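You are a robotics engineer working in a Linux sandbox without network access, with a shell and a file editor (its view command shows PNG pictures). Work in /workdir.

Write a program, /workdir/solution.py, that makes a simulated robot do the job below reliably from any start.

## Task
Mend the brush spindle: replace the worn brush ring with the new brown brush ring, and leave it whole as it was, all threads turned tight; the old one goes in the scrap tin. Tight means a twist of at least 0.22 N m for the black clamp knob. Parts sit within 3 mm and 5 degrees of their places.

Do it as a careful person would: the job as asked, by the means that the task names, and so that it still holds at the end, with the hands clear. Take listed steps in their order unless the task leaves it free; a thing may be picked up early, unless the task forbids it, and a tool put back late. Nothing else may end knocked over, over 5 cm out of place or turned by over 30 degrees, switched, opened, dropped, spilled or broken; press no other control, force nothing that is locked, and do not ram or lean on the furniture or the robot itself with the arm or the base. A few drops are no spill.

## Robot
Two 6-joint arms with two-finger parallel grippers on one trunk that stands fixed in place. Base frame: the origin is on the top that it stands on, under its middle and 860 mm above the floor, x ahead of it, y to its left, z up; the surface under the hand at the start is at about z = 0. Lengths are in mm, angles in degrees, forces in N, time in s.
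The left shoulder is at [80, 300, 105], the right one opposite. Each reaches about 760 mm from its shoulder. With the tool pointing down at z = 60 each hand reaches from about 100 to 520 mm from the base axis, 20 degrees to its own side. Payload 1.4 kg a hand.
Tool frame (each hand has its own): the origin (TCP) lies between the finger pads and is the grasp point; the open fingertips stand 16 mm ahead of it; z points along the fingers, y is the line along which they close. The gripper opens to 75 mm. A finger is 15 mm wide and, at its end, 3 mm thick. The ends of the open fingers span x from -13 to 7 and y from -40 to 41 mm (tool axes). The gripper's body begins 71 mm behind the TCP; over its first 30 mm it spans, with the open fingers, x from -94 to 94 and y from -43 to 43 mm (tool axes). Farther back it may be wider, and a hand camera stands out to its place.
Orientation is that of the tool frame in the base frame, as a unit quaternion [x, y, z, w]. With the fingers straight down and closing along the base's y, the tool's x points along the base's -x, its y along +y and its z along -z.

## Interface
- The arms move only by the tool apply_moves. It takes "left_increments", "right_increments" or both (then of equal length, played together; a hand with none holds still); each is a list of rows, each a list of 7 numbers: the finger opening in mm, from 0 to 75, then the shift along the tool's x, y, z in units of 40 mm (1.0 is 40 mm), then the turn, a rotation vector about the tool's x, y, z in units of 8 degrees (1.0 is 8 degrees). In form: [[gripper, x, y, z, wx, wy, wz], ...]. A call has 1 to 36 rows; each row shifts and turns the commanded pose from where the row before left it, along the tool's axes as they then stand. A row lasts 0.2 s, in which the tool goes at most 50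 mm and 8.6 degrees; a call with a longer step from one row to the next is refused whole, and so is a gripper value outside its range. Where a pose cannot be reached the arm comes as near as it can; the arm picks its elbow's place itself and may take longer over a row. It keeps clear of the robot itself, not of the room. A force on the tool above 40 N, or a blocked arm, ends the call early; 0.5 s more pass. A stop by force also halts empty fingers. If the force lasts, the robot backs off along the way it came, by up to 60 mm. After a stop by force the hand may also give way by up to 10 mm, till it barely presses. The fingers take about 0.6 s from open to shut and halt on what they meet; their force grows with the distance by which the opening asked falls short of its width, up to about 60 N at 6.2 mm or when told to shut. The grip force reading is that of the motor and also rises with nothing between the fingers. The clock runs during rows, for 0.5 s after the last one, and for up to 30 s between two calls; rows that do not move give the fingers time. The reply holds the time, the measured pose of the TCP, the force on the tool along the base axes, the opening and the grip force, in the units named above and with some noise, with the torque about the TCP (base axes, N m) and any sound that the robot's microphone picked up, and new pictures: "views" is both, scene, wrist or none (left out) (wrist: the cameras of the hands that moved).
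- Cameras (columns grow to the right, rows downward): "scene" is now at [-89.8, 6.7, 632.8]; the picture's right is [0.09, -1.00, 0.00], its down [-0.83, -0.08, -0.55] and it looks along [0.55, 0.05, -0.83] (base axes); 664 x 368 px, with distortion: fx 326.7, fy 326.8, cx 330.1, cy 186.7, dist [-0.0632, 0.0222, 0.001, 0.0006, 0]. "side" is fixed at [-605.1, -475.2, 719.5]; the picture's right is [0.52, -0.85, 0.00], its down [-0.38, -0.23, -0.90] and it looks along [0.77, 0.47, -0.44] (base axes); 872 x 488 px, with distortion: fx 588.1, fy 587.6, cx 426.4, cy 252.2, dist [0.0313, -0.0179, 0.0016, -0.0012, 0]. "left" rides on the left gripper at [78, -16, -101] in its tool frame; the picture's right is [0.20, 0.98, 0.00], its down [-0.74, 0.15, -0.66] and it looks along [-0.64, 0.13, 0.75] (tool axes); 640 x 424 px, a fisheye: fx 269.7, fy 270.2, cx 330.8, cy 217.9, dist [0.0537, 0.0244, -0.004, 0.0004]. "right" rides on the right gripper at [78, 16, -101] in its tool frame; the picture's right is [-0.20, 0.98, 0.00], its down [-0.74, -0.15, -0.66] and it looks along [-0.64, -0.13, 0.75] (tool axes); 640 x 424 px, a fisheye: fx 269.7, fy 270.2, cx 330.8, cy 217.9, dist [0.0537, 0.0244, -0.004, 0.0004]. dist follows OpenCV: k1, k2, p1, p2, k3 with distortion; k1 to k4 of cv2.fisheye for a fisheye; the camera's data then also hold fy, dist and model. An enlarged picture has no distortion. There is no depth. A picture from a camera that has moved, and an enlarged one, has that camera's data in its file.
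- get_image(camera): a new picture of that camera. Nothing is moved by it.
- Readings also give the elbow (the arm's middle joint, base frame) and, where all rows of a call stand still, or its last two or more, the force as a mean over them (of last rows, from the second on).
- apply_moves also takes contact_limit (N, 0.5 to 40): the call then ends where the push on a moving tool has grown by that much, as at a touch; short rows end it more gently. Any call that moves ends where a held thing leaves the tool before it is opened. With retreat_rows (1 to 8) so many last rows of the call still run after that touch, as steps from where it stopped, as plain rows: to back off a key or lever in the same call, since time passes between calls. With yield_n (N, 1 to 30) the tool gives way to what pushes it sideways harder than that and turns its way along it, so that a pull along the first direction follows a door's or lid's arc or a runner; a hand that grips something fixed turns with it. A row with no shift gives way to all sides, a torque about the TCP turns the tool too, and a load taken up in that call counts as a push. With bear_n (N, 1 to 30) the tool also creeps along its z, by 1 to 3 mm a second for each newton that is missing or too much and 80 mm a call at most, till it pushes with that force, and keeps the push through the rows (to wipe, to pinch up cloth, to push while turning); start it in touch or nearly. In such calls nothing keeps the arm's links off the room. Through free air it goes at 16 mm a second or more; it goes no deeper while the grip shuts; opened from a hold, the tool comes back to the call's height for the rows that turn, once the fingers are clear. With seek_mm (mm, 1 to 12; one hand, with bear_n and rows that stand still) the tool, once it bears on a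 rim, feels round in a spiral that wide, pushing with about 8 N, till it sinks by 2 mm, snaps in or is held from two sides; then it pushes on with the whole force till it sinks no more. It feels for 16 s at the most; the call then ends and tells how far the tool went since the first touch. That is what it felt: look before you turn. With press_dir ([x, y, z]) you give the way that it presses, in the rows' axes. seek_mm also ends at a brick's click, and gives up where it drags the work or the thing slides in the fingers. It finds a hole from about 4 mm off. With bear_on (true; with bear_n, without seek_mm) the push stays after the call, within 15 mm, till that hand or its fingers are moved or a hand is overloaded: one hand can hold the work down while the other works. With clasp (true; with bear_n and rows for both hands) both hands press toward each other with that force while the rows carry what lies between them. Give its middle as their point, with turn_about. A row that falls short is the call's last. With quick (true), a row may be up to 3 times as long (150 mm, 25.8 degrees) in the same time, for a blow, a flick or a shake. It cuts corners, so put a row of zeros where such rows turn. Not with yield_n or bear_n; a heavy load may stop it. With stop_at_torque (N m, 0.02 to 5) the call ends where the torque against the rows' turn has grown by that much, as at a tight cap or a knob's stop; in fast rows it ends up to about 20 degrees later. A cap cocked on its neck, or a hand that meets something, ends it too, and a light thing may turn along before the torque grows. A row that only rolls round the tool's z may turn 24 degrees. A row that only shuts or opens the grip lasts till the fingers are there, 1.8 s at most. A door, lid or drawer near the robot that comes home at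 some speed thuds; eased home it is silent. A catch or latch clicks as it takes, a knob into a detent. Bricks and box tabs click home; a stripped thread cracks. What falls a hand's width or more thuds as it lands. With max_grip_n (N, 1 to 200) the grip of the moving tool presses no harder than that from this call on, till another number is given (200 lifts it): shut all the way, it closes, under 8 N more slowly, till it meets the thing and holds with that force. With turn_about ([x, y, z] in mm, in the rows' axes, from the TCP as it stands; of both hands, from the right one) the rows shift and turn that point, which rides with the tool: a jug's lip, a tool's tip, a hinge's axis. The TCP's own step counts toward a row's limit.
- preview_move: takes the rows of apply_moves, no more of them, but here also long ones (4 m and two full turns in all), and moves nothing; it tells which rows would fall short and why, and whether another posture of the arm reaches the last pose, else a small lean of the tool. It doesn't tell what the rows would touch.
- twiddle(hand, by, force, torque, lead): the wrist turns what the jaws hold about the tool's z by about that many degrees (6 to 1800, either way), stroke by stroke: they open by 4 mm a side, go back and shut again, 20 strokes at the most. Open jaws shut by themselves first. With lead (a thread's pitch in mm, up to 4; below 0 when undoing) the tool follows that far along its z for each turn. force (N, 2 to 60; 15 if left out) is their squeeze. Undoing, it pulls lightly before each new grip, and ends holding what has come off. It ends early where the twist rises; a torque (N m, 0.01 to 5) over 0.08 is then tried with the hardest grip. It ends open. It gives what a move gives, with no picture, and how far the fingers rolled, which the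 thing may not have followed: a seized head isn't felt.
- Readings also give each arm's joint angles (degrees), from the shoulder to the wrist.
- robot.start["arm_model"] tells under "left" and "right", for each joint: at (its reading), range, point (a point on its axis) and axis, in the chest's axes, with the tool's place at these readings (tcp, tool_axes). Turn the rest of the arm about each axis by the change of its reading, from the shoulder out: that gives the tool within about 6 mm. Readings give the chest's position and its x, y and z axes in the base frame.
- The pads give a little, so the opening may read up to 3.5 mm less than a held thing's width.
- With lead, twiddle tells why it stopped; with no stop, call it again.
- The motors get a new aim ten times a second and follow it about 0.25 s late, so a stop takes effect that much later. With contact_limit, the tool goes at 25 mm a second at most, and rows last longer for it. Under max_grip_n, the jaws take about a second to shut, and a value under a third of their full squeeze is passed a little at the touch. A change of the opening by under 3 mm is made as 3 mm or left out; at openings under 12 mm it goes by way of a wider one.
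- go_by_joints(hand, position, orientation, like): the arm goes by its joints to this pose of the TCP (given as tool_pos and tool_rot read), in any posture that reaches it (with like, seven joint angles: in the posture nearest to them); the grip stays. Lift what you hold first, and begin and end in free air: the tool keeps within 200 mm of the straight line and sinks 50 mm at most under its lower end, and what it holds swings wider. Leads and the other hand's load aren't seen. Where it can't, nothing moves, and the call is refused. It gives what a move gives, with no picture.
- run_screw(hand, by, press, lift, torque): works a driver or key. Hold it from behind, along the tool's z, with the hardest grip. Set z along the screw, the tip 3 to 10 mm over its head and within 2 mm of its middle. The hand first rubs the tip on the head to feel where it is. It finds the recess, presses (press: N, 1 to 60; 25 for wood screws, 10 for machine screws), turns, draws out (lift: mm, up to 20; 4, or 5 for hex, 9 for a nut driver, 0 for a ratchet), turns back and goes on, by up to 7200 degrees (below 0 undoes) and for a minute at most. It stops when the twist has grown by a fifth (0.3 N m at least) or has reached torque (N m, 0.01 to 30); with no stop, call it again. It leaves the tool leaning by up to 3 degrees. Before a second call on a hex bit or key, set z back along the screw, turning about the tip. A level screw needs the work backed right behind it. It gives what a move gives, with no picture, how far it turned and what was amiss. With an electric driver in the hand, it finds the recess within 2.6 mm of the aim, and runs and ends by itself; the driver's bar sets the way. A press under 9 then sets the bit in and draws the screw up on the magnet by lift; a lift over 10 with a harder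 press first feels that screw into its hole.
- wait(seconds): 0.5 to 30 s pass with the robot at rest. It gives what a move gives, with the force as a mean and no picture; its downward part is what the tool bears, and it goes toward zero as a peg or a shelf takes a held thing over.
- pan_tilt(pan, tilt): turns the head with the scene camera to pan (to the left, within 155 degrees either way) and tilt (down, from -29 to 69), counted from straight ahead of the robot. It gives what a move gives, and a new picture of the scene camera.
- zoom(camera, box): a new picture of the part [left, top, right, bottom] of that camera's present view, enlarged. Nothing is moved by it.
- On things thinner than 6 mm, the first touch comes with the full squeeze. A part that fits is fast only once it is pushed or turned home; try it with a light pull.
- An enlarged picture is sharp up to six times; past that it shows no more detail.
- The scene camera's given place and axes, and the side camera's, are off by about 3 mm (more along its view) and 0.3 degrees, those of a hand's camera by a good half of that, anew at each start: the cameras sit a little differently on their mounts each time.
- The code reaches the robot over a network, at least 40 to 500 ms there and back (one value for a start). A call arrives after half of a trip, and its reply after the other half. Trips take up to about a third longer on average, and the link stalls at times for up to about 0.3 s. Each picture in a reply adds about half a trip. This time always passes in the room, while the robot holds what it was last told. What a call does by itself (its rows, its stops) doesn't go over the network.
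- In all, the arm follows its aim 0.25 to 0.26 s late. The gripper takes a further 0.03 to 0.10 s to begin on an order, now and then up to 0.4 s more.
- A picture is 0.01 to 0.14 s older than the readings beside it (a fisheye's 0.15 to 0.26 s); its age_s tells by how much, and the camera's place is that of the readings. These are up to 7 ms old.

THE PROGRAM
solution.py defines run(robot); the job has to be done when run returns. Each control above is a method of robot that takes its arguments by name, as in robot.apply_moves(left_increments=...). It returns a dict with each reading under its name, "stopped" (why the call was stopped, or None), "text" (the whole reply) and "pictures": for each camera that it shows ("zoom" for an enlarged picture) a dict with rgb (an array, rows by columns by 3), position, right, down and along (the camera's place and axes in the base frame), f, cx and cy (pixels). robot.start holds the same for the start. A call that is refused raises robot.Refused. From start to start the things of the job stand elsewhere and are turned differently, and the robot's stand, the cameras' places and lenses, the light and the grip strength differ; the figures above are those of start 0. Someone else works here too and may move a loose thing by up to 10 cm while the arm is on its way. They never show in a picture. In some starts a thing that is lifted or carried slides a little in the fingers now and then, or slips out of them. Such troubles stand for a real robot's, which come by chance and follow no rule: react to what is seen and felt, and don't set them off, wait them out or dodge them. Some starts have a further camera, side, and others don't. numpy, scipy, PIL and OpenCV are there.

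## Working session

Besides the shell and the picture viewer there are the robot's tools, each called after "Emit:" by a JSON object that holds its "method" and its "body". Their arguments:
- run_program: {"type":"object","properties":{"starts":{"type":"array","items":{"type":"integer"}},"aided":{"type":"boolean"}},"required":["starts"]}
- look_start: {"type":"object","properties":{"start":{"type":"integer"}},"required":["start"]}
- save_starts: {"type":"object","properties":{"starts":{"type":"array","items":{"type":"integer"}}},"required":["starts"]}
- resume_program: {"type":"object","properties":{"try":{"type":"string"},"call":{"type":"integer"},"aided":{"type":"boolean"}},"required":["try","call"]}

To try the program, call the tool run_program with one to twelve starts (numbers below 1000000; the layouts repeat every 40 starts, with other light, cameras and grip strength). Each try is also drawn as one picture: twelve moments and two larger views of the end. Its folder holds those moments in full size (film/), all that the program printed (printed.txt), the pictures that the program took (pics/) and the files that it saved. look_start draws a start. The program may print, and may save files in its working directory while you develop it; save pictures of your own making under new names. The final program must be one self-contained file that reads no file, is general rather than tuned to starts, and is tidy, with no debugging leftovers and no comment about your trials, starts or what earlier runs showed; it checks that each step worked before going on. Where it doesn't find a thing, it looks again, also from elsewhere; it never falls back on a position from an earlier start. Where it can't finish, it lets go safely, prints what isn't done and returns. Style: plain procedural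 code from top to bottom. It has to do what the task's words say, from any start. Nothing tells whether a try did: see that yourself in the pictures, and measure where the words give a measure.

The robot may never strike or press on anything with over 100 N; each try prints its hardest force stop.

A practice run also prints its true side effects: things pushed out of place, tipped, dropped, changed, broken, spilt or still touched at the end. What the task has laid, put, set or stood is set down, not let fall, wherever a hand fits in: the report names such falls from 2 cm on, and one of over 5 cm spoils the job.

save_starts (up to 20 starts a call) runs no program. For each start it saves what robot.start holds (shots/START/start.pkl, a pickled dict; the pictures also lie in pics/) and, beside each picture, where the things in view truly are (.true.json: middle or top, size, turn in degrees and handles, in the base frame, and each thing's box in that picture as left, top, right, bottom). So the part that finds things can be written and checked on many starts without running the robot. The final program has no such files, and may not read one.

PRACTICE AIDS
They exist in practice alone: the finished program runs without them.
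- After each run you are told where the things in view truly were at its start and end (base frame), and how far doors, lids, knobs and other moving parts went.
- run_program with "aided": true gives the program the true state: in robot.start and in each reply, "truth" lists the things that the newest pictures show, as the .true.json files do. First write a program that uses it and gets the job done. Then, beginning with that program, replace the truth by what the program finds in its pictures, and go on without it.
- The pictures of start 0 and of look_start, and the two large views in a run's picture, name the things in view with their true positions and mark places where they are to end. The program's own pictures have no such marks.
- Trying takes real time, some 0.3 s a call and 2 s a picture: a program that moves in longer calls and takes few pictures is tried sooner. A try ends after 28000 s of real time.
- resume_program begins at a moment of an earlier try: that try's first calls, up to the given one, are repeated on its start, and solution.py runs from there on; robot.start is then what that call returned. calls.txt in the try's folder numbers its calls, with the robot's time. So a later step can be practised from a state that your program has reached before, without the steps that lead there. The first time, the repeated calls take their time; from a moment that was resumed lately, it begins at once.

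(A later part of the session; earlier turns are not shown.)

```bash
cd /workdir; cat src/b_see.py src/c_move.py
```

```text
# ---------------------------------------------------------------- shapes and their outlines

# A shape is a list of coaxial cylinders (radius, foot, top, edges); the letters name the edges
# that show in a picture: t the top rim, b the bottom rim, s the sides. A bore has no height.
# A rim that isn't round has one radius for each angle in ROUND, and its thing one shape for each way it may face.
ROUND = np.radians(np.arange(0, 360, 2))
NECK = [(16.0, 20.0, 30.0, "tbs"), (15.0, 30.0, 31.0, "t"), (6.2, 31.0, 31.0, "t")]
BRUSH = [(35.0, 1.0, 15.5, ""), (22.0, 15.5, 19.0, "t"), (21.0, 19.0, 20.0, "t")] + NECK
FELT = [(37.6, 1.5, 19.0, "tbs"), (30.3, 19.0, 19.0, "t"), (21.0, 19.0, 20.0, "t")] + NECK
SPACER = [(13.0, 0.7, 11.2, "tbs"), (12.2, 11.2, 12.0, "t"), (6.2, 12.0, 12.0, "t")]
WASHER = [(18.0, 0.7, 8.2, "tbs"), (17.2, 8.2, 9.0, "t"), (6.2, 9.0, 9.0, "t")]
SPINDLE = [(5.0, 24.0, 148.0, "s"), (4.0, 148.0, 157.8, "s"), (2.8, 157.8, 159.0, "t")]
KNOBS = [[(11.0, 0.0, 6.0, "bs"), (17.6 * star, 6.7, 17.9, "tb"), (15.8 * star, 17.9, 20.0, "t"), (4.6 * star, 20.0, 20.0, "t")]
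         for star in 1 + 0.07 * np.cos(6 * (ROUND - np.radians(np.arange(0, 60, 5))[:, None]))]
TINS = [[(62.0 * (np.cos(angles) ** 12 + np.sin(angles) ** 12) ** (-1 / 12), 1.0, 28.0, "tb")]
        for angles in ROUND - np.radians(np.arange(0, 90, 6))[:, None]]

FINGER = [(6, 0, 16), (-5, 0, 16), (6, 3, 16), (-5, 3, 16), (-40, 0, -38), (-40, 0, -70), (13, 0, -70),
          (-30, 30, -70), (13, 30, -70), (13, 30, -55)]
PALM = [(x, y, z) for x in (-40, 13) for y in (-75, 75) for z in (-130, -68)]
FINGER_FACES, PALM_FACES = ConvexHull(FINGER).equations, ConvexHull(PALM).equations
BENCH_LOW, BENCH_HIGH = np.array([60.0, -420.0]), np.array([560.0, 480.0])


def raised(shape, by):
    return [(radius, foot + by, top + by, edges) for radius, foot, top, edges in shape]


def behind_hand(view, points, margin=1.5):
    """Which points the camera's own hand hides, with what it holds."""
    eye = (view["pos"] - view["tool_pos"]) @ view["tool_rot"]
    local = (points - view["tool_pos"]) @ view["tool_rot"]
    jaw = np.array([0, view["opening"] / 2, 0])
    hidden = np.zeros(len(points), bool)
    for faces, mirror, shift in ((FINGER_FACES, [1, 1, 1], jaw), (FINGER_FACES, [1, -1, 1], jaw), (PALM_FACES, [1, 1, 1], 0)):
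        start = faces[:, :3] @ (eye * mirror - shift) + faces[:, 3] - margin
        rate = ((local - eye) * mirror) @ faces[:, :3].T
        crossing = -start / np.where(np.abs(rate) < 1e-9, 1e-9, rate)
        hidden |= np.where(rate < 0, crossing, 0).max(1) < np.where(rate < 0, 1, crossing).min(1).clip(max=1)
    if view["load"]:
        shape, foot_point, axis = view["load"]
        axes = facing(axis, eye)
        hidden |= behind_shape(shape, (eye - foot_point) @ axes, (local - foot_point) @ axes)
    return hidden


def behind_shape(shape, eye, points):
    """Which points the shape hides from the eye; all is given in the shape's own axes."""
    way = eye - points
    rise = np.where(np.abs(way[:, 2]) < 1e-9, 1e-9, way[:, 2])
    nearest = -(points[:, :2] * way[:, :2]).sum(1) / (way[:, :2] ** 2).sum(1)
    hidden = np.zeros(len(points), bool)
    for radius, foot, top, _ in shape:
        if top - foot > 0.5:
            low, high = np.sort([(foot + 0.1 - points[:, 2]) / rise, (top - 0.1 - points[:, 2]) / rise], axis=0)
            closest = points[:, :2] + np.clip(nearest, np.maximum(low, 0), high)[:, None] * way[:, :2]
            hidden |= (high > 0) & (np.linalg.norm(closest, axis=1) < np.min(radius) - 0.1)
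    return hidden


def facing(axis, way):
    """Axes with z along the axis and x towards way."""
    side = unit(np.cross(axis, way))
    return np.column_stack([np.cross(side, axis), side, axis])


def in_picture(view, pixels, margin=3):
    height, width = view["rgb"].shape[:2]
    inside = (pixels > margin).all(-1) & (pixels < [width - 1 - margin, height - 1 - margin]).all(-1)
    if view["lens"].get("model") == "fisheye":
        inside &= np.linalg.norm(pixels - [width / 2, height / 2], axis=-1) < 0.48 * width
    return inside


def outline(view, shape, foot_point, axis=UP, spacing=1.5):
    """Points on the visible edges of a shape, and the edges' normals in the picture."""
    axes = facing(axis, view["pos"] - foot_point)
    eye = (view["pos"] - foot_point) @ axes
    points, tangents = [], []
    for radius, foot, top, edges in shape:
        angles = np.linspace(0, 2 * np.pi, max(16, int(6 * np.min(radius) / spacing)), endpoint=False)
        radii = np.interp(angles + np.arctan2(axes[1, 0], axes[0, 0]), ROUND, radius + 0 * ROUND, period=2 * np.pi)
        rim = radii[:, None] * np.column_stack([np.cos(angles), np.sin(angles), 0 * angles])
        for letter, height in (("t", top), ("b", foot)):
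            if letter in edges:
                points.append(rim + height * UP)
                tangents.append(unit(np.roll(rim, -1, 0) - np.roll(rim, 1, 0)))
        if "s" in edges:
            heights = np.arange(foot + 1, top - 0.9, spacing)[:, None]
            graze = np.degrees(np.arccos(min(1, radius / eye[0])))
            for angle in (graze, -graze):
                points.append(radius * heading(angle) + heights * UP)
                tangents.append(np.tile(UP, (len(heights), 1)))
    points, tangents = np.vstack(points), np.vstack(tangents)
    seen = ~behind_shape(shape, eye, points)
    points, tangents = points[seen] @ axes.T + foot_point, tangents[seen] @ axes.T
    pixels = project(view, points)
    normals = unit(project(view, points + 0.2 * tangents) - pixels) @ [[0, 1], [-1, 0]]
    seen = in_picture(view, pixels) & ~behind_hand(view, points)
    return points[seen], normals[seen]


# ---------------------------------------------------------------- fitting shapes to pictures

def sample(image, pixels):
    flat = pixels.reshape(-1, 2).astype(np.float32)
    padded = np.vstack([flat, np.zeros((-len(flat) % 1024 + 1024, 2), np.float32)]).reshape(-1, 1024, 2)
    values = cv2.remap(image, padded, None, cv2.INTER_LINEAR)
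    return values.reshape(-1, *image.shape[2:])[:len(flat)].reshape(*pixels.shape[:-1], *image.shape[2:])


def slopes(view, blur):
    """Slopes of brightness and of two colour differences along the picture's columns and rows."""
    if ("slopes", blur) not in view:
        mix = np.float32([[0.58, 1.1, 0.6], [0.58, -1.1, 0.6], [0.58, 0, -1.2]])
        image = cv2.GaussianBlur((16 * np.sqrt(view["rgb"] + np.float32(12))) @ mix, (0, 0), blur)
        view["slopes", blur] = [cv2.Sobel(image, cv2.CV_32F, *order, scale=blur / 8) for order in ((1, 0), (0, 1))]
    return view["slopes", blur]


def edge_field(view, blur):
    """Direction of the edges as (cos, sin) of the doubled angle, fading where they are faint."""
    if ("edges", blur) not in view:
        dx, dy = slopes(view, blur)
        xx, yy, xy = (dx * dx).sum(2), (dy * dy).sum(2), (dx * dy).sum(2)
        view["edges", blur] = np.dstack([xx - yy, 2 * xy]) / (xx + yy + 25)[..., None]
    return view["edges", blur]


def pixels_per_mm(view, point):
    across = unit(np.cross(point - view["pos"], view["rot"][:, 1]))
    return np.linalg.norm(project(view, point + across) - project(view, point))


def outline_scores(views, shape, foot_point, shifts, grain, axis=UP):
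    """How well the outline lies on edges, from about 0 to 1, for each shift of the shape."""
    total, count = np.zeros(len(shifts)), 0
    for view in views:
        points, normals = outline(view, shape, foot_point, axis, spacing=max(1.5, 1.5 * grain))
        blur = float(np.clip(np.round(grain * pixels_per_mm(view, foot_point)) / 2, 0.8, 6))
        doubled = np.column_stack([normals[:, 0] ** 2 - normals[:, 1] ** 2, 2 * normals[:, 0] * normals[:, 1]])
        total += (sample(edge_field(view, blur), project(view, points + shifts[:, None])) * doubled).sum((1, 2))
        count += len(points)
    return total / (count + 15)


def shift_grid(ways, reaches, grain):
    """All shifts along these directions, each up to its reach."""
    steps = np.meshgrid(*[np.arange(-(reach // grain), reach // grain + 1) * grain for reach in reaches])
    return np.column_stack([step.ravel() for step in steps]) @ np.array(ways, float)


def edge_offsets(view, pixels, normals, reach, blur):
    """Distance along each normal to the clearest edge within reach, and how clear that is."""
    steps = np.linspace(-reach, reach, 21)
    dx, dy = (sample(slope, pixels[:, None] + steps[:, None] * normals[:, None]) for slope in slopes(view, blur))
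    nx, ny = normals[:, 0, None, None], normals[:, 1, None, None]
    across, along = np.linalg.norm(dx * nx + dy * ny, axis=2), np.linalg.norm(dx * ny - dy * nx, axis=2)
    left, middle, right = across[:, :-2], across[:, 1:-1], across[:, 2:]
    clear = np.where((middle >= left) & (middle > right), np.maximum(middle - 2 * along[:, 1:-1], 0), 0)
    best = (np.arange(len(pixels)), (np.sqrt(clear) * np.exp(-(steps[1:-1] / reach) ** 2)).argmax(1))
    between = 0.5 * (right - left)[best] / np.maximum((2 * middle - left - right)[best], 1e-6)
    return steps[1:-1][best[1]] + np.clip(between, -1, 1) * reach / 10, clear[best] ** 2 / (clear[best] ** 2 + 9)


def refine(views, shape, foot_point, freedoms, axis=UP):
    """Settle the shape on the edges. Each row of freedoms is a likely shift and turn (about the foot point)."""
    freedoms, amounts = np.array(freedoms, float), np.zeros(len(freedoms))
    point, direction = foot_point, axis
    for reach in (2.0, 1.5, 1.2, 1.0, 0.8, 0.8, 0.8):
        hessian, gradient, support, count = np.eye(len(amounts)), -amounts, 0, 0
        for view in views:
            points, normals = outline(view, shape, point, direction, spacing=1.0)
            scale, pixels = pixels_per_mm(view, point), project(view, points)
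            blur = float(np.clip(np.round(0.6 * scale) / 2, 0.8, 3))
            offsets, clear = edge_offsets(view, pixels, normals, max(reach * scale, 1.5), blur)
            motions = freedoms[:, None, :3] + np.cross(np.radians(freedoms[:, None, 3:]), points - point)
            jac = ((project(view, points + 0.01 * motions) - pixels) * normals).sum(2).T / 0.01
            noise = max(0.35 * reach * scale, 0.5)
            weight = clear / (1 + (offsets / noise) ** 2)
            hessian, gradient = hessian + jac.T @ (jac * weight[:, None]) / (2 * noise) ** 2, gradient + jac.T @ (weight * offsets) / (2 * noise) ** 2
            support, count = support + weight.sum(), count + len(points)
        amounts = amounts + np.linalg.solve(hessian, gradient)
        change = amounts @ freedoms
        point, direction = foot_point + change[:3], turn(change[3:]) @ axis
    return point, direction, support / (count + 10)


def free(shift=(0, 0, 0), lean=(0, 0, 0), axes=np.eye(3)):
    """Freedoms for refine: likely shifts along, and turns about, the given axes."""
    rows = block_diag(axes.T * np.array(shift)[:, None], axes.T * np.array(lean)[:, None])
    return rows[rows.any(1)]


def best_fit(views, shapes, poses, shifts, grain):
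    """Score, shape, foot point and axis of the best among these shapes, poses and shifts."""
    fits = []
    for shape in shapes:
        for foot_point, axis in poses:
            scores = outline_scores(views, shape, foot_point, shifts, grain, axis)
            fits.append((scores.max(), shape, foot_point + shifts[scores.argmax()], axis))
    return max(fits, key=lambda fit: fit[0])


def likely_places(views, shapes, centre, radius, heights, grain):
    """Foot points within radius of centre at which the shape may stand, the best first."""
    tiles = [centre * FLAT + shift for shift in shift_grid(np.eye(3)[:2], (radius, radius), 60) if np.linalg.norm(shift) <= radius]
    shifts, fits = shift_grid(np.eye(3)[:2], (32, 32), grain), []
    for tile in tiles:
        seen_in = [view for view in views if in_picture(view, project(view, tile), -20)]
        if seen_in and BENCH_LOW[0] < tile[0] < BENCH_HIGH[0] and BENCH_LOW[1] < tile[1] < BENCH_HIGH[1]:
            fits.append(best_fit(seen_in, shapes, [(tile + height * UP, UP) for height in heights], shifts, grain))
    places = []
    for score, _, place, _ in sorted(fits, key=lambda fit: -fit[0]):
        if all(np.linalg.norm(place - other) > 20 for other in places):
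            places.append(place)
            DEBUG("    likely", place, score) if len(places) < 4 else 0
    return places


# ---------------------------------------------------------------- moving and looking

def hand_pose(arm):
    """True pose of the tool at the last reading."""
    q, pos, rot = read_pose(arm["reply"], arm["hand"])
    view = {"q": q, "play": arm["play"], "read_pos": pos + rot @ arm["eye"], "read_rot": rot @ arm["eye_rot"]}
    place_view(arm, view)
    return view["tool_pos"], view["tool_rot"]


def reading_for(arm, pos, rot):
    """The pose that the arm reads when its tool truly has this one."""
    q, _ = solve_joints(arm, pos, rot)
    _, _, read_pos, read_rot = chain(arm, q)
    _, _, true_pos, true_rot = true_chain(arm, q, arm["play"])
    return read_pos + pos - true_pos, rot @ true_rot.T @ read_rot


def reachable(arm, pos, rot):
    return solve_joints(arm, pos, rot)[1] < 1.0


def play_rows(robot, arm, aims, step=30.0, still=1, **options):
    """Lead the commanded pose through these poses, in rows of at most `step` mm. A number among them is a new opening."""
    (pos, rot), rows = arm["aim"], []
    for aim in aims:
        if np.isscalar(aim):
            rows += [[aim, 0, 0, 0, 0, 0, 0]] * (0 if aim == arm["grip"] else 2)
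            arm["grip"] = aim
            continue
        next_pos, next_rot = aim
        spin = rot.T @ turn_between(rot, next_rot)
        count = int(np.ceil(max(np.linalg.norm(next_pos - pos) / step, np.linalg.norm(spin) / 8.4, 1e-6)))
        for _ in range(count):
            rows.append([arm["grip"], *(rot.T @ (next_pos - pos) / count / 40), *(spin / count / 8)])
            rot = rot @ turn(spin / count)
        pos = next_pos
    rows = np.array(rows + [[arm["grip"], 0, 0, 0, 0, 0, 0]] * still, float).tolist()
    arm["aim"] = pos, rot
    for first in range(0, len(rows), 36):
        arm["reply"] = robot.apply_moves(**{arm["hand"] + "_increments": rows[first:first + 36]}, **options)
        if arm["reply"]["stopped"]:
            DEBUG("  STOPPED", arm["reply"]["stopped"])
            arm["aim"] = read_pose(arm["reply"], arm["hand"])[1:]
            return False
    return True


def move(robot, arm, *poses, bound=False, **options):
    """Go through these true poses of the tool; gives the distance by which it misses the last one.

    A free hand starts from where it is read, which makes up for friction and sag. A hand that is
    bound by a contact starts from where it was sent, so that no force builds up.
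    """
    if not bound:
        arm["aim"] = read_pose(arm["reply"], arm["hand"])[1:]
    play_rows(robot, arm, [pose if np.isscalar(pose) else reading_for(arm, *pose) for pose in poses], **options)
    return np.linalg.norm(poses[-1][0] - hand_pose(arm)[0])


def nudge(robot, arm, shift, **options):
    pos, rot = arm["aim"]
    return play_rows(robot, arm, [(pos + shift, rot)], still=0, **options)


def steer(robot, arm, *poses, within=0.8):
    """Home in on the last pose by way of the others; tells whether nothing held the hand back."""
    for number, pose in enumerate(poses + 2 * poses[-1:], 1):
        miss = move(robot, arm, pose, step=6, still=0)
        if miss > 7 or (number >= len(poses) and miss < within):
            break
    DEBUG("    steer", number, pose[0] - hand_pose(arm)[0])
    return miss < 3


def set_grip(robot, arm, width):
    play_rows(robot, arm, [width])


def snapshot(robot, arm):
    """A new picture of the hand camera; it also tells the present play of the joints."""
    view = new_view(arm, robot.get_image(camera=arm["hand"])["pictures"][arm["hand"]])
    if arm["map"] is None:
        add_features(view)
    else:
        fix_on_map(arm, view)
    KEEP(view)
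    return view


def close_up(robot, arm, shape, foot_point, margin):
    """An enlarged picture of the place of this shape, or the whole picture where that is out of view."""
    pos, rot = hand_pose(arm)
    whole = {"lens": arm["lens"], "pos": pos + rot @ arm["eye"], "rot": rot @ arm["eye_rot"]}
    ways = np.array([heading(azimuth) for azimuth in range(0, 360, 30)])
    rims = [(np.max(radius) + margin) * ways + height * UP for radius, foot, top, _ in shape for height in (foot, top)]
    pixels = project(whole, foot_point + np.vstack(rims))
    low, high = np.clip([pixels.min(0), pixels.max(0)], 0, arm["size"]).astype(int).tolist()
    if min(high[0] - low[0], high[1] - low[1]) < 20:
        return snapshot(robot, arm)
    view = new_view(arm, robot.zoom(camera=arm["hand"], box=low + high)["pictures"]["zoom"])
    KEEP(view)
    return view


def inspect(robot, arm, shapes, guess, reach=9.0, depth=3.0):
    """Fit an upright thing near the guess in a close-up: its foot point, how well it fits, and the picture."""
    view = close_up(robot, arm, shapes[0], guess, reach)
    shifts = shift_grid(np.eye(3), (reach, reach, depth), 1.5)
    score, shape, place, _ = best_fit([view], shapes, [(guess, UP)], shifts, 1.5)
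    place, _, support = refine([view], shape, place, free((2, 2, depth / 2)))
    DEBUG("    inspect", guess, "->", place, "score", score, "support", support)
    return place, support, view
```

```bash
cd /workdir; cat src/d_bench.py src/e_job.py
```

```text
# ---------------------------------------------------------------- the parts

FIRST_SEAT, TIP, HIGH = 24.0, 159.0, 178.0
SURE = 0.3


def new_part(name, shapes, width, hold, tilt, hand):
    """The fingertips grip a part `hold` above its foot. The lower it sits, the more the hand must
    tilt to keep its body off the spindle's tip."""
    part = {"name": name, "shapes": shapes, "width": width, "hold": hold, "tilt": tilt, "hand": hand, "place": None,
            "height": max(top for _, _, top, _ in shapes[0]), "radius": max(np.max(radius) for radius, *_ in shapes[0])}
    part["in_hand"] = plain_grip(part)
    return part


def plain_grip(part):
    """Foot point and axis of a newly gripped part, in the tool's axes."""
    rot, lean = hand_axes(0, part["tilt"]), np.radians(part["tilt"])
    return np.array([8.5 * np.sin(lean), 0, -part["hold"] - 15.5 * np.cos(lean) - 6 * np.sin(lean)]) @ rot, UP @ rot


def hand_for(arm, part, point, swing=0.0):
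    """The pose of the hand that has the part upright with its foot at this point."""
    foot_point, axis = part["in_hand"]
    rot = hand_axes(azimuth_to(arm, point) + swing, part["tilt"])
    rot = righting(rot @ axis) @ rot
    return point - rot @ foot_point, rot


def load_point(arm):
    pos, rot = hand_pose(arm)
    return pos + rot @ arm["load"]["in_hand"][0]


def free_seat(bench):
    """The place of the next part on the spindle."""
    return bench["stand"] + (FIRST_SEAT + sum(part["height"] for part in bench["stack"])) * UP


def stack_shape(parts):
    shape, seat = list(SPINDLE), FIRST_SEAT
    for part in parts:
        outer = [(np.mean(radius), foot, top, edges if np.isscalar(radius) else "") for radius, foot, top, edges in part["shapes"][0]]
        shape, seat = shape + raised(outer, seat), seat + part["height"]
    return shape


def right_colour(view, part, place):
    """Tell the three rings apart by their rims; the other parts differ in shape."""
    if "ring" not in part["name"]:
        return True
    near_side = np.array([heading(angle) for angle in range(-70, 71, 2)]) @ facing(UP, view["pos"] - place).T
    rim, neck = (sample(view["rgb"], project(view, place + radius * near_side + height * UP)).mean(0)
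                 for radius, height in ((30, 15), (11, 31)))
    colour = "felt" if rim[1] > 0.65 * neck[1] else "brown" if rim[0] + 3 > 1.45 * (rim[1] + 3) else "black"
    DEBUG("    colour", rim, neck, colour)
    return colour in part["name"] or "worn" in part["name"]


# ---------------------------------------------------------------- finding things

# Reach from the arm's foot, swing towards the robot's middle, height, tilt, extra yaw and roll.
SURVEY = [(260, 5, 215, 25, 0, 0), (210, 30, 220, 22, 10, 25), (230, 60, 220, 22, -10, -25), (340, 68, 225, 25, -20, 10),
          (370, 42, 225, 28, 15, -45), (340, 15, 220, 28, 25, 45), (280, 40, 240, 42, 0, 0), (300, 25, 215, 20, -15, -15)]
LOOKOUTS = [(220, 30, 220, 20, 0, 0), (220, 62, 220, 20, 0, 0), (220, 0, 220, 20, 0, 0), (350, 55, 225, 25, 0, 0), (350, 20, 225, 25, 0, 0)]
REST = (250, -5, 215, 25, 0, 0)


def polar_pose(arm, reach, swing, height, tilt, yaw, roll):
    inward = -np.sign(arm["foot"][1])
    return arm["foot"] + reach * heading(inward * swing) + height * UP, hand_axes(inward * (swing + yaw), tilt, inward * roll)


def look_pose(arm, target, back, height, tilt, swing=0.0):
    """A pose `back` mm short of the target, as seen from the arm's foot but swung round the target."""
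    azimuth = azimuth_to(arm, target) + swing
    return (target - back * heading(azimuth)) * FLAT + height * UP, hand_axes(azimuth, tilt)


def look_from(robot, arm, pose):
    move(robot, arm, pose)
    return snapshot(robot, arm)


def search(robot, arm, name, shapes, centre, heights, accept=lambda view, place: True):
    """Look over the bench for a thing, from one place after another; gives its foot point."""
    poses = [look_pose(arm, centre, 60, 220, 24)] + [polar_pose(arm, *entry) for entry in LOOKOUTS]
    for pose in poses:
        whole = look_from(robot, arm, pose)
        for guess in likely_places([whole], shapes[::2], centre, 400, heights, 3.0)[:4]:
            place, support, view = inspect(robot, arm, shapes, guess, depth=4.5)
            if support > SURE and accept(view, place):
                return place
    raise RuntimeError(f"the {name} isn't to be found")


def find_stand(robot, arm, bench):
    """Look down on the spindle, and search for it if it has been moved."""
    shapes = [stack_shape(bench["stack"])]
    for attempt in range(2):
        look_from(robot, arm, look_pose(arm, bench["stand"], 0 if arm["load"] else 40, 225, 27))
        place, support, _ = inspect(robot, arm, shapes, bench["stand"], depth=0.01)
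        if support > SURE:
            bench["stand"] = place * FLAT
            return
        bench["stand"] = search(robot, arm, "spindle stand", shapes, bench["stand"], [0.0]) * FLAT


def survey(robot, arm, bench):
    """Calibrate the arm, find the stand, and set the arm's frame square to it."""
    for entry in SURVEY:
        arm["views"].append(look_from(robot, arm, polar_pose(arm, *entry)))
    for slack in (0.12, 0.02):
        calibrate(arm, slack)
    q, pos, rot = read_pose(robot.start, arm["hand"])
    rebase(arm, true_pose(arm, q, pos, rot, np.zeros(6))[0], pos)
    shape = stack_shape(bench["stack"])
    for guess in likely_places(arm["views"], [shape], np.array([280.0, 0, 0]), 300, [-6.0, 0.0, 6.0], 4.0)[:3]:
        arm["views"].append(look_from(robot, arm, look_pose(arm, guess, 80, 215, 28)))
        stand, support, _ = inspect(robot, arm, [shape], guess, depth=6.0)
        if support > SURE / 2:
            break
    else:
        stand = search(robot, arm, "spindle stand", [shape], guess, [-6.0, 0.0, 6.0])
    close = []
    for back, height, tilt, swing in ((75, 190, 22, -30), (85, 120, 25, -15), (90, 100, 22, 20), (70, 160, 18, 35), (60, 205, 28, 0)):
        arm["views"].append(look_from(robot, arm, look_pose(arm, stand, back, height, tilt, swing)))
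        close.append(close_up(robot, arm, shape, stand, 8))
    size = calibrate(arm, 0.008)
    for whole, view in zip(arm["views"][-len(close):], close):
        view["play"] = whole["play"]
        place_view(arm, view)
    leans = [(stand + 100 * (UP - axis), axis) for axis in unit(UP + shift_grid(np.eye(3)[:2], (0.015, 0.015), 0.015))]
    score, _, stand, axis = best_fit(close, [shape], leans, shift_grid(np.eye(3), (6, 6, 6), 1.5), 1.5)
    for _ in range(2):
        stand, axis, support = refine(close, shape, stand, free((3, 3, 3), (1, 1, 0)), axis)
    DEBUG("survey", arm["hand"], stand, axis * 57.3, score, support, "offs", arm["offset"], arm["flex"], arm["mount"], len(size), np.median(size))
    if support < SURE:
        raise RuntimeError("the spindle isn't seen clearly")
    if bench["stand"] is None or np.linalg.norm(stand - bench["stand"]) > 25:
        bench["stand"] = stand * FLAT
    rebase(arm, stand, bench["stand"], axis)
    arm["views"] = []


# ---------------------------------------------------------------- room on the bench

# Balls (x, y, z, radius) that stand for the fingers, the gripper's body and the camera, in the tool's axes.
HAND_BALLS = np.array([(0, y, 8, 7) for y in (-30, 30)] + [(-12, y, -30, 18) for y in (-36, 0, 36)]
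                      + [(x, y, -75, 22) for x in (-5, -40, -75) for y in (-40, 0, 40)]
                      + [(x, y, z, 12) for x, z in ((78, -92), (93, -108)) for y in (-30, 0, 30)], float)
CELL = 2.5


def obstacles(bench, but):
    """What is known to stand about, as upright cylinders (x, y, radius, top)."""
    found = [(0, 0, 70, 700), (60, 300, 55, 120), (60, -300, 55, 120), (*bench["stand"][:2], 40, 170), (*bench["stand"][:2], 85, 14)]
    found += [(*part["place"][:2], part["radius"] + 3, part["place"][2] + part["height"]) for part in bench["loose"] if part is not but]
    return np.array(found, float)


def room_for_hand(pose, things):
    """The smallest gap between the hand in this pose and the things."""
    balls = pose[0] + HAND_BALLS[:, :3] @ pose[1].T
    beside = np.linalg.norm(balls[:, None, :2] - things[:, :2], axis=2) - things[:, 2]
    return (np.maximum(beside, balls[:, None, 2] - things[:, 3]) - HAND_BALLS[:, 3:]).min()


def best_swing(arm, bench, part, place):
    """From which side the hand has room to grip the part at this place."""
    things = obstacles(bench, part)
    if np.linalg.norm((place - bench["stand"]) * FLAT) < 10:
        things = np.delete(things, 3, 0)

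    def merit(swing):
        poses = [hand_for(arm, part, point, swing) for point in (place, place * FLAT + HIGH * UP)]
        return min(room_for_hand(poses[0], things), 8) - 0.05 * abs(swing) - 100 * sum(not reachable(arm, *pose) for pose in poses)

    return max((0, -15, 15, -30, 30, -45, 45), key=merit)


def unevenness(view, points, radius):
    """For each point of a grid on the bench, the strongest edge that the picture shows within radius of it."""
    pixels = project(view, points)
    seen = in_picture(view, pixels) & ~behind_hand(view, points.reshape(-1, 3), 4).reshape(points.shape[:2])
    image = cv2.GaussianBlur(np.log(sample(view["rgb"], pixels) + np.float32(20)), (0, 0), 0.8)
    edges = np.hypot(*np.gradient(image, axis=(0, 1))).max(2)
    disc = cv2.getStructuringElement(cv2.MORPH_ELLIPSE, (2 * int(radius / CELL) + 1,) * 2)
    return cv2.dilate(np.float32(np.where(seen, edges, 1)), disc)


def free_spots(view, arm, bench, part):
    """Flat, empty places within easy reach at which the part can be set down, the best first."""
    points = np.stack(np.meshgrid(np.arange(60, 520, CELL), np.arange(-380, 300, CELL), [2.0], indexing="ij"), -1)[:, :, 0]
    cost = 1000 * np.maximum(unevenness(view, points, part["radius"] / 2 + 28), 0.05)[::4, ::4].ravel()
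    points, things = points[::4, ::4].reshape(-1, 3), obstacles(bench, part)
    reach = np.linalg.norm(points - arm["foot"], axis=1)
    cost += 0.05 * np.abs(reach - 300) + 0.02 * np.linalg.norm(points - bench["stand"], axis=1) + 1000 * ((reach < 215) | (reach > 450))
    kept_free = np.array(bench["lanes"] + things[:, :3].tolist())
    cost += 1000 * (np.linalg.norm(points[:, None, :2] - kept_free[:, :2], axis=2) < kept_free[:, 2] + part["radius"] + 8).any(1)
    spots = []
    for index in np.argsort(cost)[:400]:
        spot = points[index]
        if all(np.linalg.norm(spot - other) > 50 for other in spots) and room_for_hand(hand_for(arm, part, spot), things) > 5:
            spots.append(spot)
            DEBUG("    spot", spot, cost[index]) if len(spots) < 3 else 0
    return spots[:3]


# ---------------------------------------------------------------- picking up and setting down

TRIES = 4
GUARD = 15.0


def holding(arm):
    return arm["load"] is not None and -6 < opening(arm) - arm["load"]["width"] < 3


def rise(robot, arm):
    """Go straight up until the fingers and what they hold are above the spindle."""
    pos, rot = hand_pose(arm)
    lowest = load_point(arm)[2] if arm["load"] else pos[2] - 17
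    if lowest < HIGH - 4:
        high = pos + (HIGH - lowest) * UP, rot
        if move(robot, arm, high, bound=True, step=15) > 5:
            move(robot, arm, high, step=15)


def let_go(robot, arm):
    part, arm["load"] = arm["load"], None
    set_grip(robot, arm, part["width"] + 20)
    part["in_hand"] = plain_grip(part)


def check_load(robot, arm):
    """See how the part lies in the fingers now; tells whether it is still there."""
    if not holding(arm):
        return False
    part, (pos, rot) = arm["load"], hand_pose(arm)
    foot_point, axis = pos + rot @ part["in_hand"][0], rot @ part["in_hand"][1]
    view = close_up(robot, arm, part["shapes"][0], foot_point, 9)
    view["load"], axes = None, facing(axis, rot[:, 0])
    pivot = foot_point + (part["hold"] + 4) * axis
    leans = [turn(angle * rot[:, 1]) for angle in range(-18, 19, 6)]
    poses = [(pivot + lean @ (foot_point - pivot), lean @ axis) for lean in leans]
    score, shape, point, direction = best_fit([view], part["shapes"], poses, shift_grid(axes.T, (7.5, 1.5, 7.5), 1.5), 1.5)
    for _ in range(2):
        point, direction, support = refine([view], shape, point, free((2, 1, 2), (1, 3, 0), axes), direction)
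    DEBUG("    load", (point - foot_point) @ axes, "lean", np.degrees(np.cross(axis, direction)) @ axes, "score", score, "support", support, "w", opening(arm))
    if support > SURE:
        part["in_hand"] = (point - pos) @ rot, direction @ rot
    return True


def above(part):
    """The lift at which the open fingers are clear of the part and of its neighbours on the bench."""
    return max(part["height"] + 12 - part["hold"], 42 - part["hold"]) * UP


def see_part(robot, arm, part, guess):
    """The place of the part if it is near the guess, or None."""
    place, support, view = inspect(robot, arm, part["shapes"], guess)
    return place if support > SURE and right_colour(view, part, place) else None


def grasp(robot, arm, bench, part, guess):
    """Come down on the part at about this place and grip it; tells whether that worked."""
    swing = best_swing(arm, bench, part, guess)
    DEBUG("  grasp", part["name"], guess, swing)
    move(robot, arm, part["width"] + 20, hand_for(arm, part, guess * FLAT + (HIGH - part["hold"]) * UP, swing))
    near = hand_for(arm, part, guess + above(part), swing)
    if near[0][2] < hand_pose(arm)[0][2] and move(robot, arm, near, step=12, contact_limit=GUARD) > 10:
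        return False
    snapshot(robot, arm)
    place = see_part(robot, arm, part, guess)
    if place is None or not steer(robot, arm, *[hand_for(arm, part, place + lift * UP, swing) for lift in (10, 4, 0)]):
        return False
    arm["load"], part["swing"] = part, swing
    set_grip(robot, arm, 0)
    if not check_load(robot, arm):
        let_go(robot, arm)
    return arm["load"] is not None


def touch_down(robot, arm, lowest, give):
    """Lower the load in short steps until it has fallen `give` mm behind or is at the height `lowest`; gives its height."""
    start = height = load_point(arm)[2]
    sent = 0.0
    while height > lowest and sent - (start - height) < give and holding(arm) and nudge(robot, arm, -3 * UP):
        sent, height = sent + 3, load_point(arm)[2]
    behind = sent - (start - height)
    DEBUG("    touch", load_point(arm), "behind", behind, "F", arm["reply"][arm["hand"] + "_contact_force"])
    return height, behind


def release(robot, arm, behind):
    """Ease the push, open the fingers, and see from a little higher where the part has come to stand."""
    part, place = arm["load"], load_point(arm)
    nudge(robot, arm, max(behind - 1.5, 0) * UP)
    let_go(robot, arm)
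    pos, rot = hand_pose(arm)
    move(robot, arm, (pos + above(part), rot), step=12)
    snapshot(robot, arm)
    return see_part(robot, arm, part, place)


def set_down(robot, arm, bench, spots):
    """Stand the load on the first of these spots that proves free; gives its place, or None if it is lost."""
    part = arm["load"]
    for spot in spots:
        swing = best_swing(arm, bench, part, spot)
        DEBUG("  set down", part["name"], spot, swing)
        move(robot, arm, hand_for(arm, part, spot * FLAT + HIGH * UP, swing))
        clear = holding(arm) and move(robot, arm, hand_for(arm, part, spot * FLAT + 55 * UP, swing), step=20) < 10
        if not check_load(robot, arm):
            return None
        if clear and move(robot, arm, hand_for(arm, part, spot * FLAT + 13 * UP, swing), step=8, contact_limit=GUARD) < 7:
            height, behind = touch_down(robot, arm, -5, 3)
            if holding(arm) and height < 8:
                return release(robot, arm, behind)
        if not holding(arm):
            return None
        rise(robot, arm)
    raise RuntimeError(f"there is no room to set the {part['name']} down")


def clear_hand(robot, arm):
    """Open fingers that have lost their load, and go up."""
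    if arm["load"] and not holding(arm):
        DEBUG("  LOST", arm["load"]["name"])
        let_go(robot, arm)
    rise(robot, arm)


def locate(robot, arm, bench, part):
    """Find a part that isn't where it was thought to be: on the spindle, or anywhere on the bench."""
    for group in ("stack", "loose"):
        bench[group] = [other for other in bench[group] if other is not part]
    last_seen = part["place"]
    look_from(robot, arm, look_pose(arm, bench["stand"], 40, 225, 27))
    part["place"] = see_part(robot, arm, part, free_seat(bench))
    if part["place"] is not None:
        bench["stack"].append(part)
        return

    def accept(view, place):
        taken = any(np.linalg.norm(place - other["place"]) < 8 for other in bench["loose"] if other["shapes"][0] is part["shapes"][0])
        return right_colour(view, part, place) and not (taken and "spacer" in part["name"])

    part["place"] = search(robot, arm, part["name"], part["shapes"], last_seen, [2.0], accept)
    bench["loose"].append(part)


def on_spindle(bench, part):
    return any(other is part for other in bench["stack"])


def pick_up(robot, arm, bench, part):
    """Take the part from the spindle or the bench and lift it high; tells whether it is in the hand."""
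    if on_spindle(bench, part):
        find_stand(robot, arm, bench)
        part["place"] = free_seat(bench) - part["height"] * UP
    if not grasp(robot, arm, bench, part, part["place"]):
        return False
    if on_spindle(bench, part):
        bench["stack"].pop()
        return draw_off(robot, arm, bench)
    bench["loose"] = [other for other in bench["loose"] if other is not part]
    rise(robot, arm)
    return holding(arm)


def draw_off(robot, arm, bench):
    """Slide the gripped part up and off the spindle."""
    pos, rot = hand_pose(arm)
    high = pos + (HIGH - load_point(arm)[2]) * UP, rot
    miss = move(robot, arm, high, bound=True, step=6, contact_limit=GUARD)
    DEBUG("    drawn", miss, "F", arm["reply"][arm["hand"] + "_contact_force"])
    if miss > 8 and holding(arm) and load_point(arm)[2] < TIP + 3:
        release(robot, arm, touch_down(robot, arm, free_seat(bench)[2] - 3, 4)[1])
    return holding(arm)


# ---------------------------------------------------------------- onto the spindle

PROBES = [np.zeros(3)] * 2 + [1.8 * heading(azimuth) for azimuth in (0, 180, 90, 270)] + [3 * heading(azimuth) for azimuth in (45, 225, 135, 315)]


def hover(robot, arm, bench, swing, offset):
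    """Bring the load's bore right over the spindle's tip; tells whether the load is still held."""
    part = arm["load"]
    move(robot, arm, hand_for(arm, part, bench["stand"] + HIGH * UP, swing), step=15)
    snapshot(robot, arm)
    if not check_load(robot, arm):
        return False
    view = close_up(robot, arm, stack_shape(bench["stack"]), bench["stand"], 6)
    across = facing(UP, view["pos"] - bench["stand"])
    shape = stack_shape(bench["stack"])
    _, _, stand, _ = best_fit([view], [shape], [(bench["stand"], UP)], shift_grid(across.T[1:2], [3], 0.5), 1.0)
    stand, _, support = refine([view], shape, stand, free((0.1, 2, 0), axes=across))
    DEBUG("    hover", (stand - bench["stand"]) @ across, support)
    if support > SURE:
        bench["stand"] = stand
    steer(robot, arm, *[hand_for(arm, part, bench["stand"] + offset + (TIP + lift) * UP, swing) for lift in (12, 7, 3)], within=0.6)
    return holding(arm)


def slide_on(robot, arm, bench):
    """Lower the load over the spindle down to its seat and leave it there; gives its place, or None."""
    part = arm["load"]
    for number, offset in enumerate(PROBES):
        if number % 3 == 0:
            find_stand(robot, arm, bench)
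        swing, seat = best_swing(arm, bench, part, free_seat(bench)), free_seat(bench)[2]
        if not hover(robot, arm, bench, swing, offset):
            return None
        height, behind = touch_down(robot, arm, 143, 7)
        if height <= 143:
            if height > seat + 9:
                nudge(robot, arm, (seat + 7 - height) * UP, step=6, contact_limit=GUARD)
            height, behind = touch_down(robot, arm, seat - 6, 4)
        if not holding(arm):
            return None
        if height < seat + 2.5:
            return release(robot, arm, behind)
        if not draw_off(robot, arm, bench):
            return None
    raise RuntimeError(f"the {part['name']} doesn't go on the spindle")


def put_on(robot, arm, bench, part):
    for _ in range(TRIES):
        place = slide_on(robot, arm, bench) if pick_up(robot, arm, bench, part) else None
        clear_hand(robot, arm)
        if place is not None:
            bench["stack"].append(part)
        else:
            locate(robot, arm, bench, part)
        if on_spindle(bench, part):
            return
    raise RuntimeError(f"the {part['name']} can't be put on the spindle")


def find_spots(robot, arm, bench, part):
    spots = []
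    for entry in LOOKOUTS[1 if arm["hand"] == "left" else 0:]:
        spots += free_spots(look_from(robot, arm, polar_pose(arm, *entry)), arm, bench, part)
        if spots:
            return spots
    raise RuntimeError(f"there is no room for the {part['name']}")


def put_aside(robot, arm, bench, part, take=pick_up):
    for _ in range(TRIES):
        spots = find_spots(robot, arm, bench, part)
        place = set_down(robot, arm, bench, spots) if take(robot, arm, bench, part) else None
        clear_hand(robot, arm)
        if place is not None:
            part["place"] = place
            bench["loose"].append(part)
            return
        locate(robot, arm, bench, part)
    raise RuntimeError(f"the {part['name']} can't be taken off")


def find_tin(robot, arm, bench):
    """Look for the tin where it was last seen, then from elsewhere."""
    centre, radius = (bench["stand"], 300) if bench["tin"] is None else (bench["tin"], 130)
    poses = [polar_pose(arm, *entry) for entry in LOOKOUTS]
    for pose in poses if bench["tin"] is None else [look_pose(arm, centre, 30, 225, 22)] + poses:
        whole = look_from(robot, arm, pose)
        for guess in likely_places([whole], TINS, centre, radius, [0.0], 4.0)[:2]:
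            score, _, place, _ = best_fit([whole], TINS, [(guess, UP)], shift_grid(np.eye(3)[:2], (6, 6), 1.5), 2.0)
            DEBUG("    tin", place, score)
            if score > 0.4 and np.linalg.norm(place - bench["stand"]) > 100:
                bench["tin"] = place
                return place
    raise RuntimeError("the scrap tin isn't to be found")


def scrap(robot, arm, bench, part):
    for _ in range(TRIES):
        find_tin(robot, arm, bench)
        if not on_spindle(bench, part) and np.linalg.norm(part["place"] - bench["tin"]) < 30:
            return
        place = set_down(robot, arm, bench, [find_tin(robot, arm, bench)]) if pick_up(robot, arm, bench, part) else None
        clear_hand(robot, arm)
        if place is not None:
            part["place"] = place
            bench["loose"].append(part)
        else:
            locate(robot, arm, bench, part)
    raise RuntimeError(f"the {part['name']} can't be put in the tin")
```

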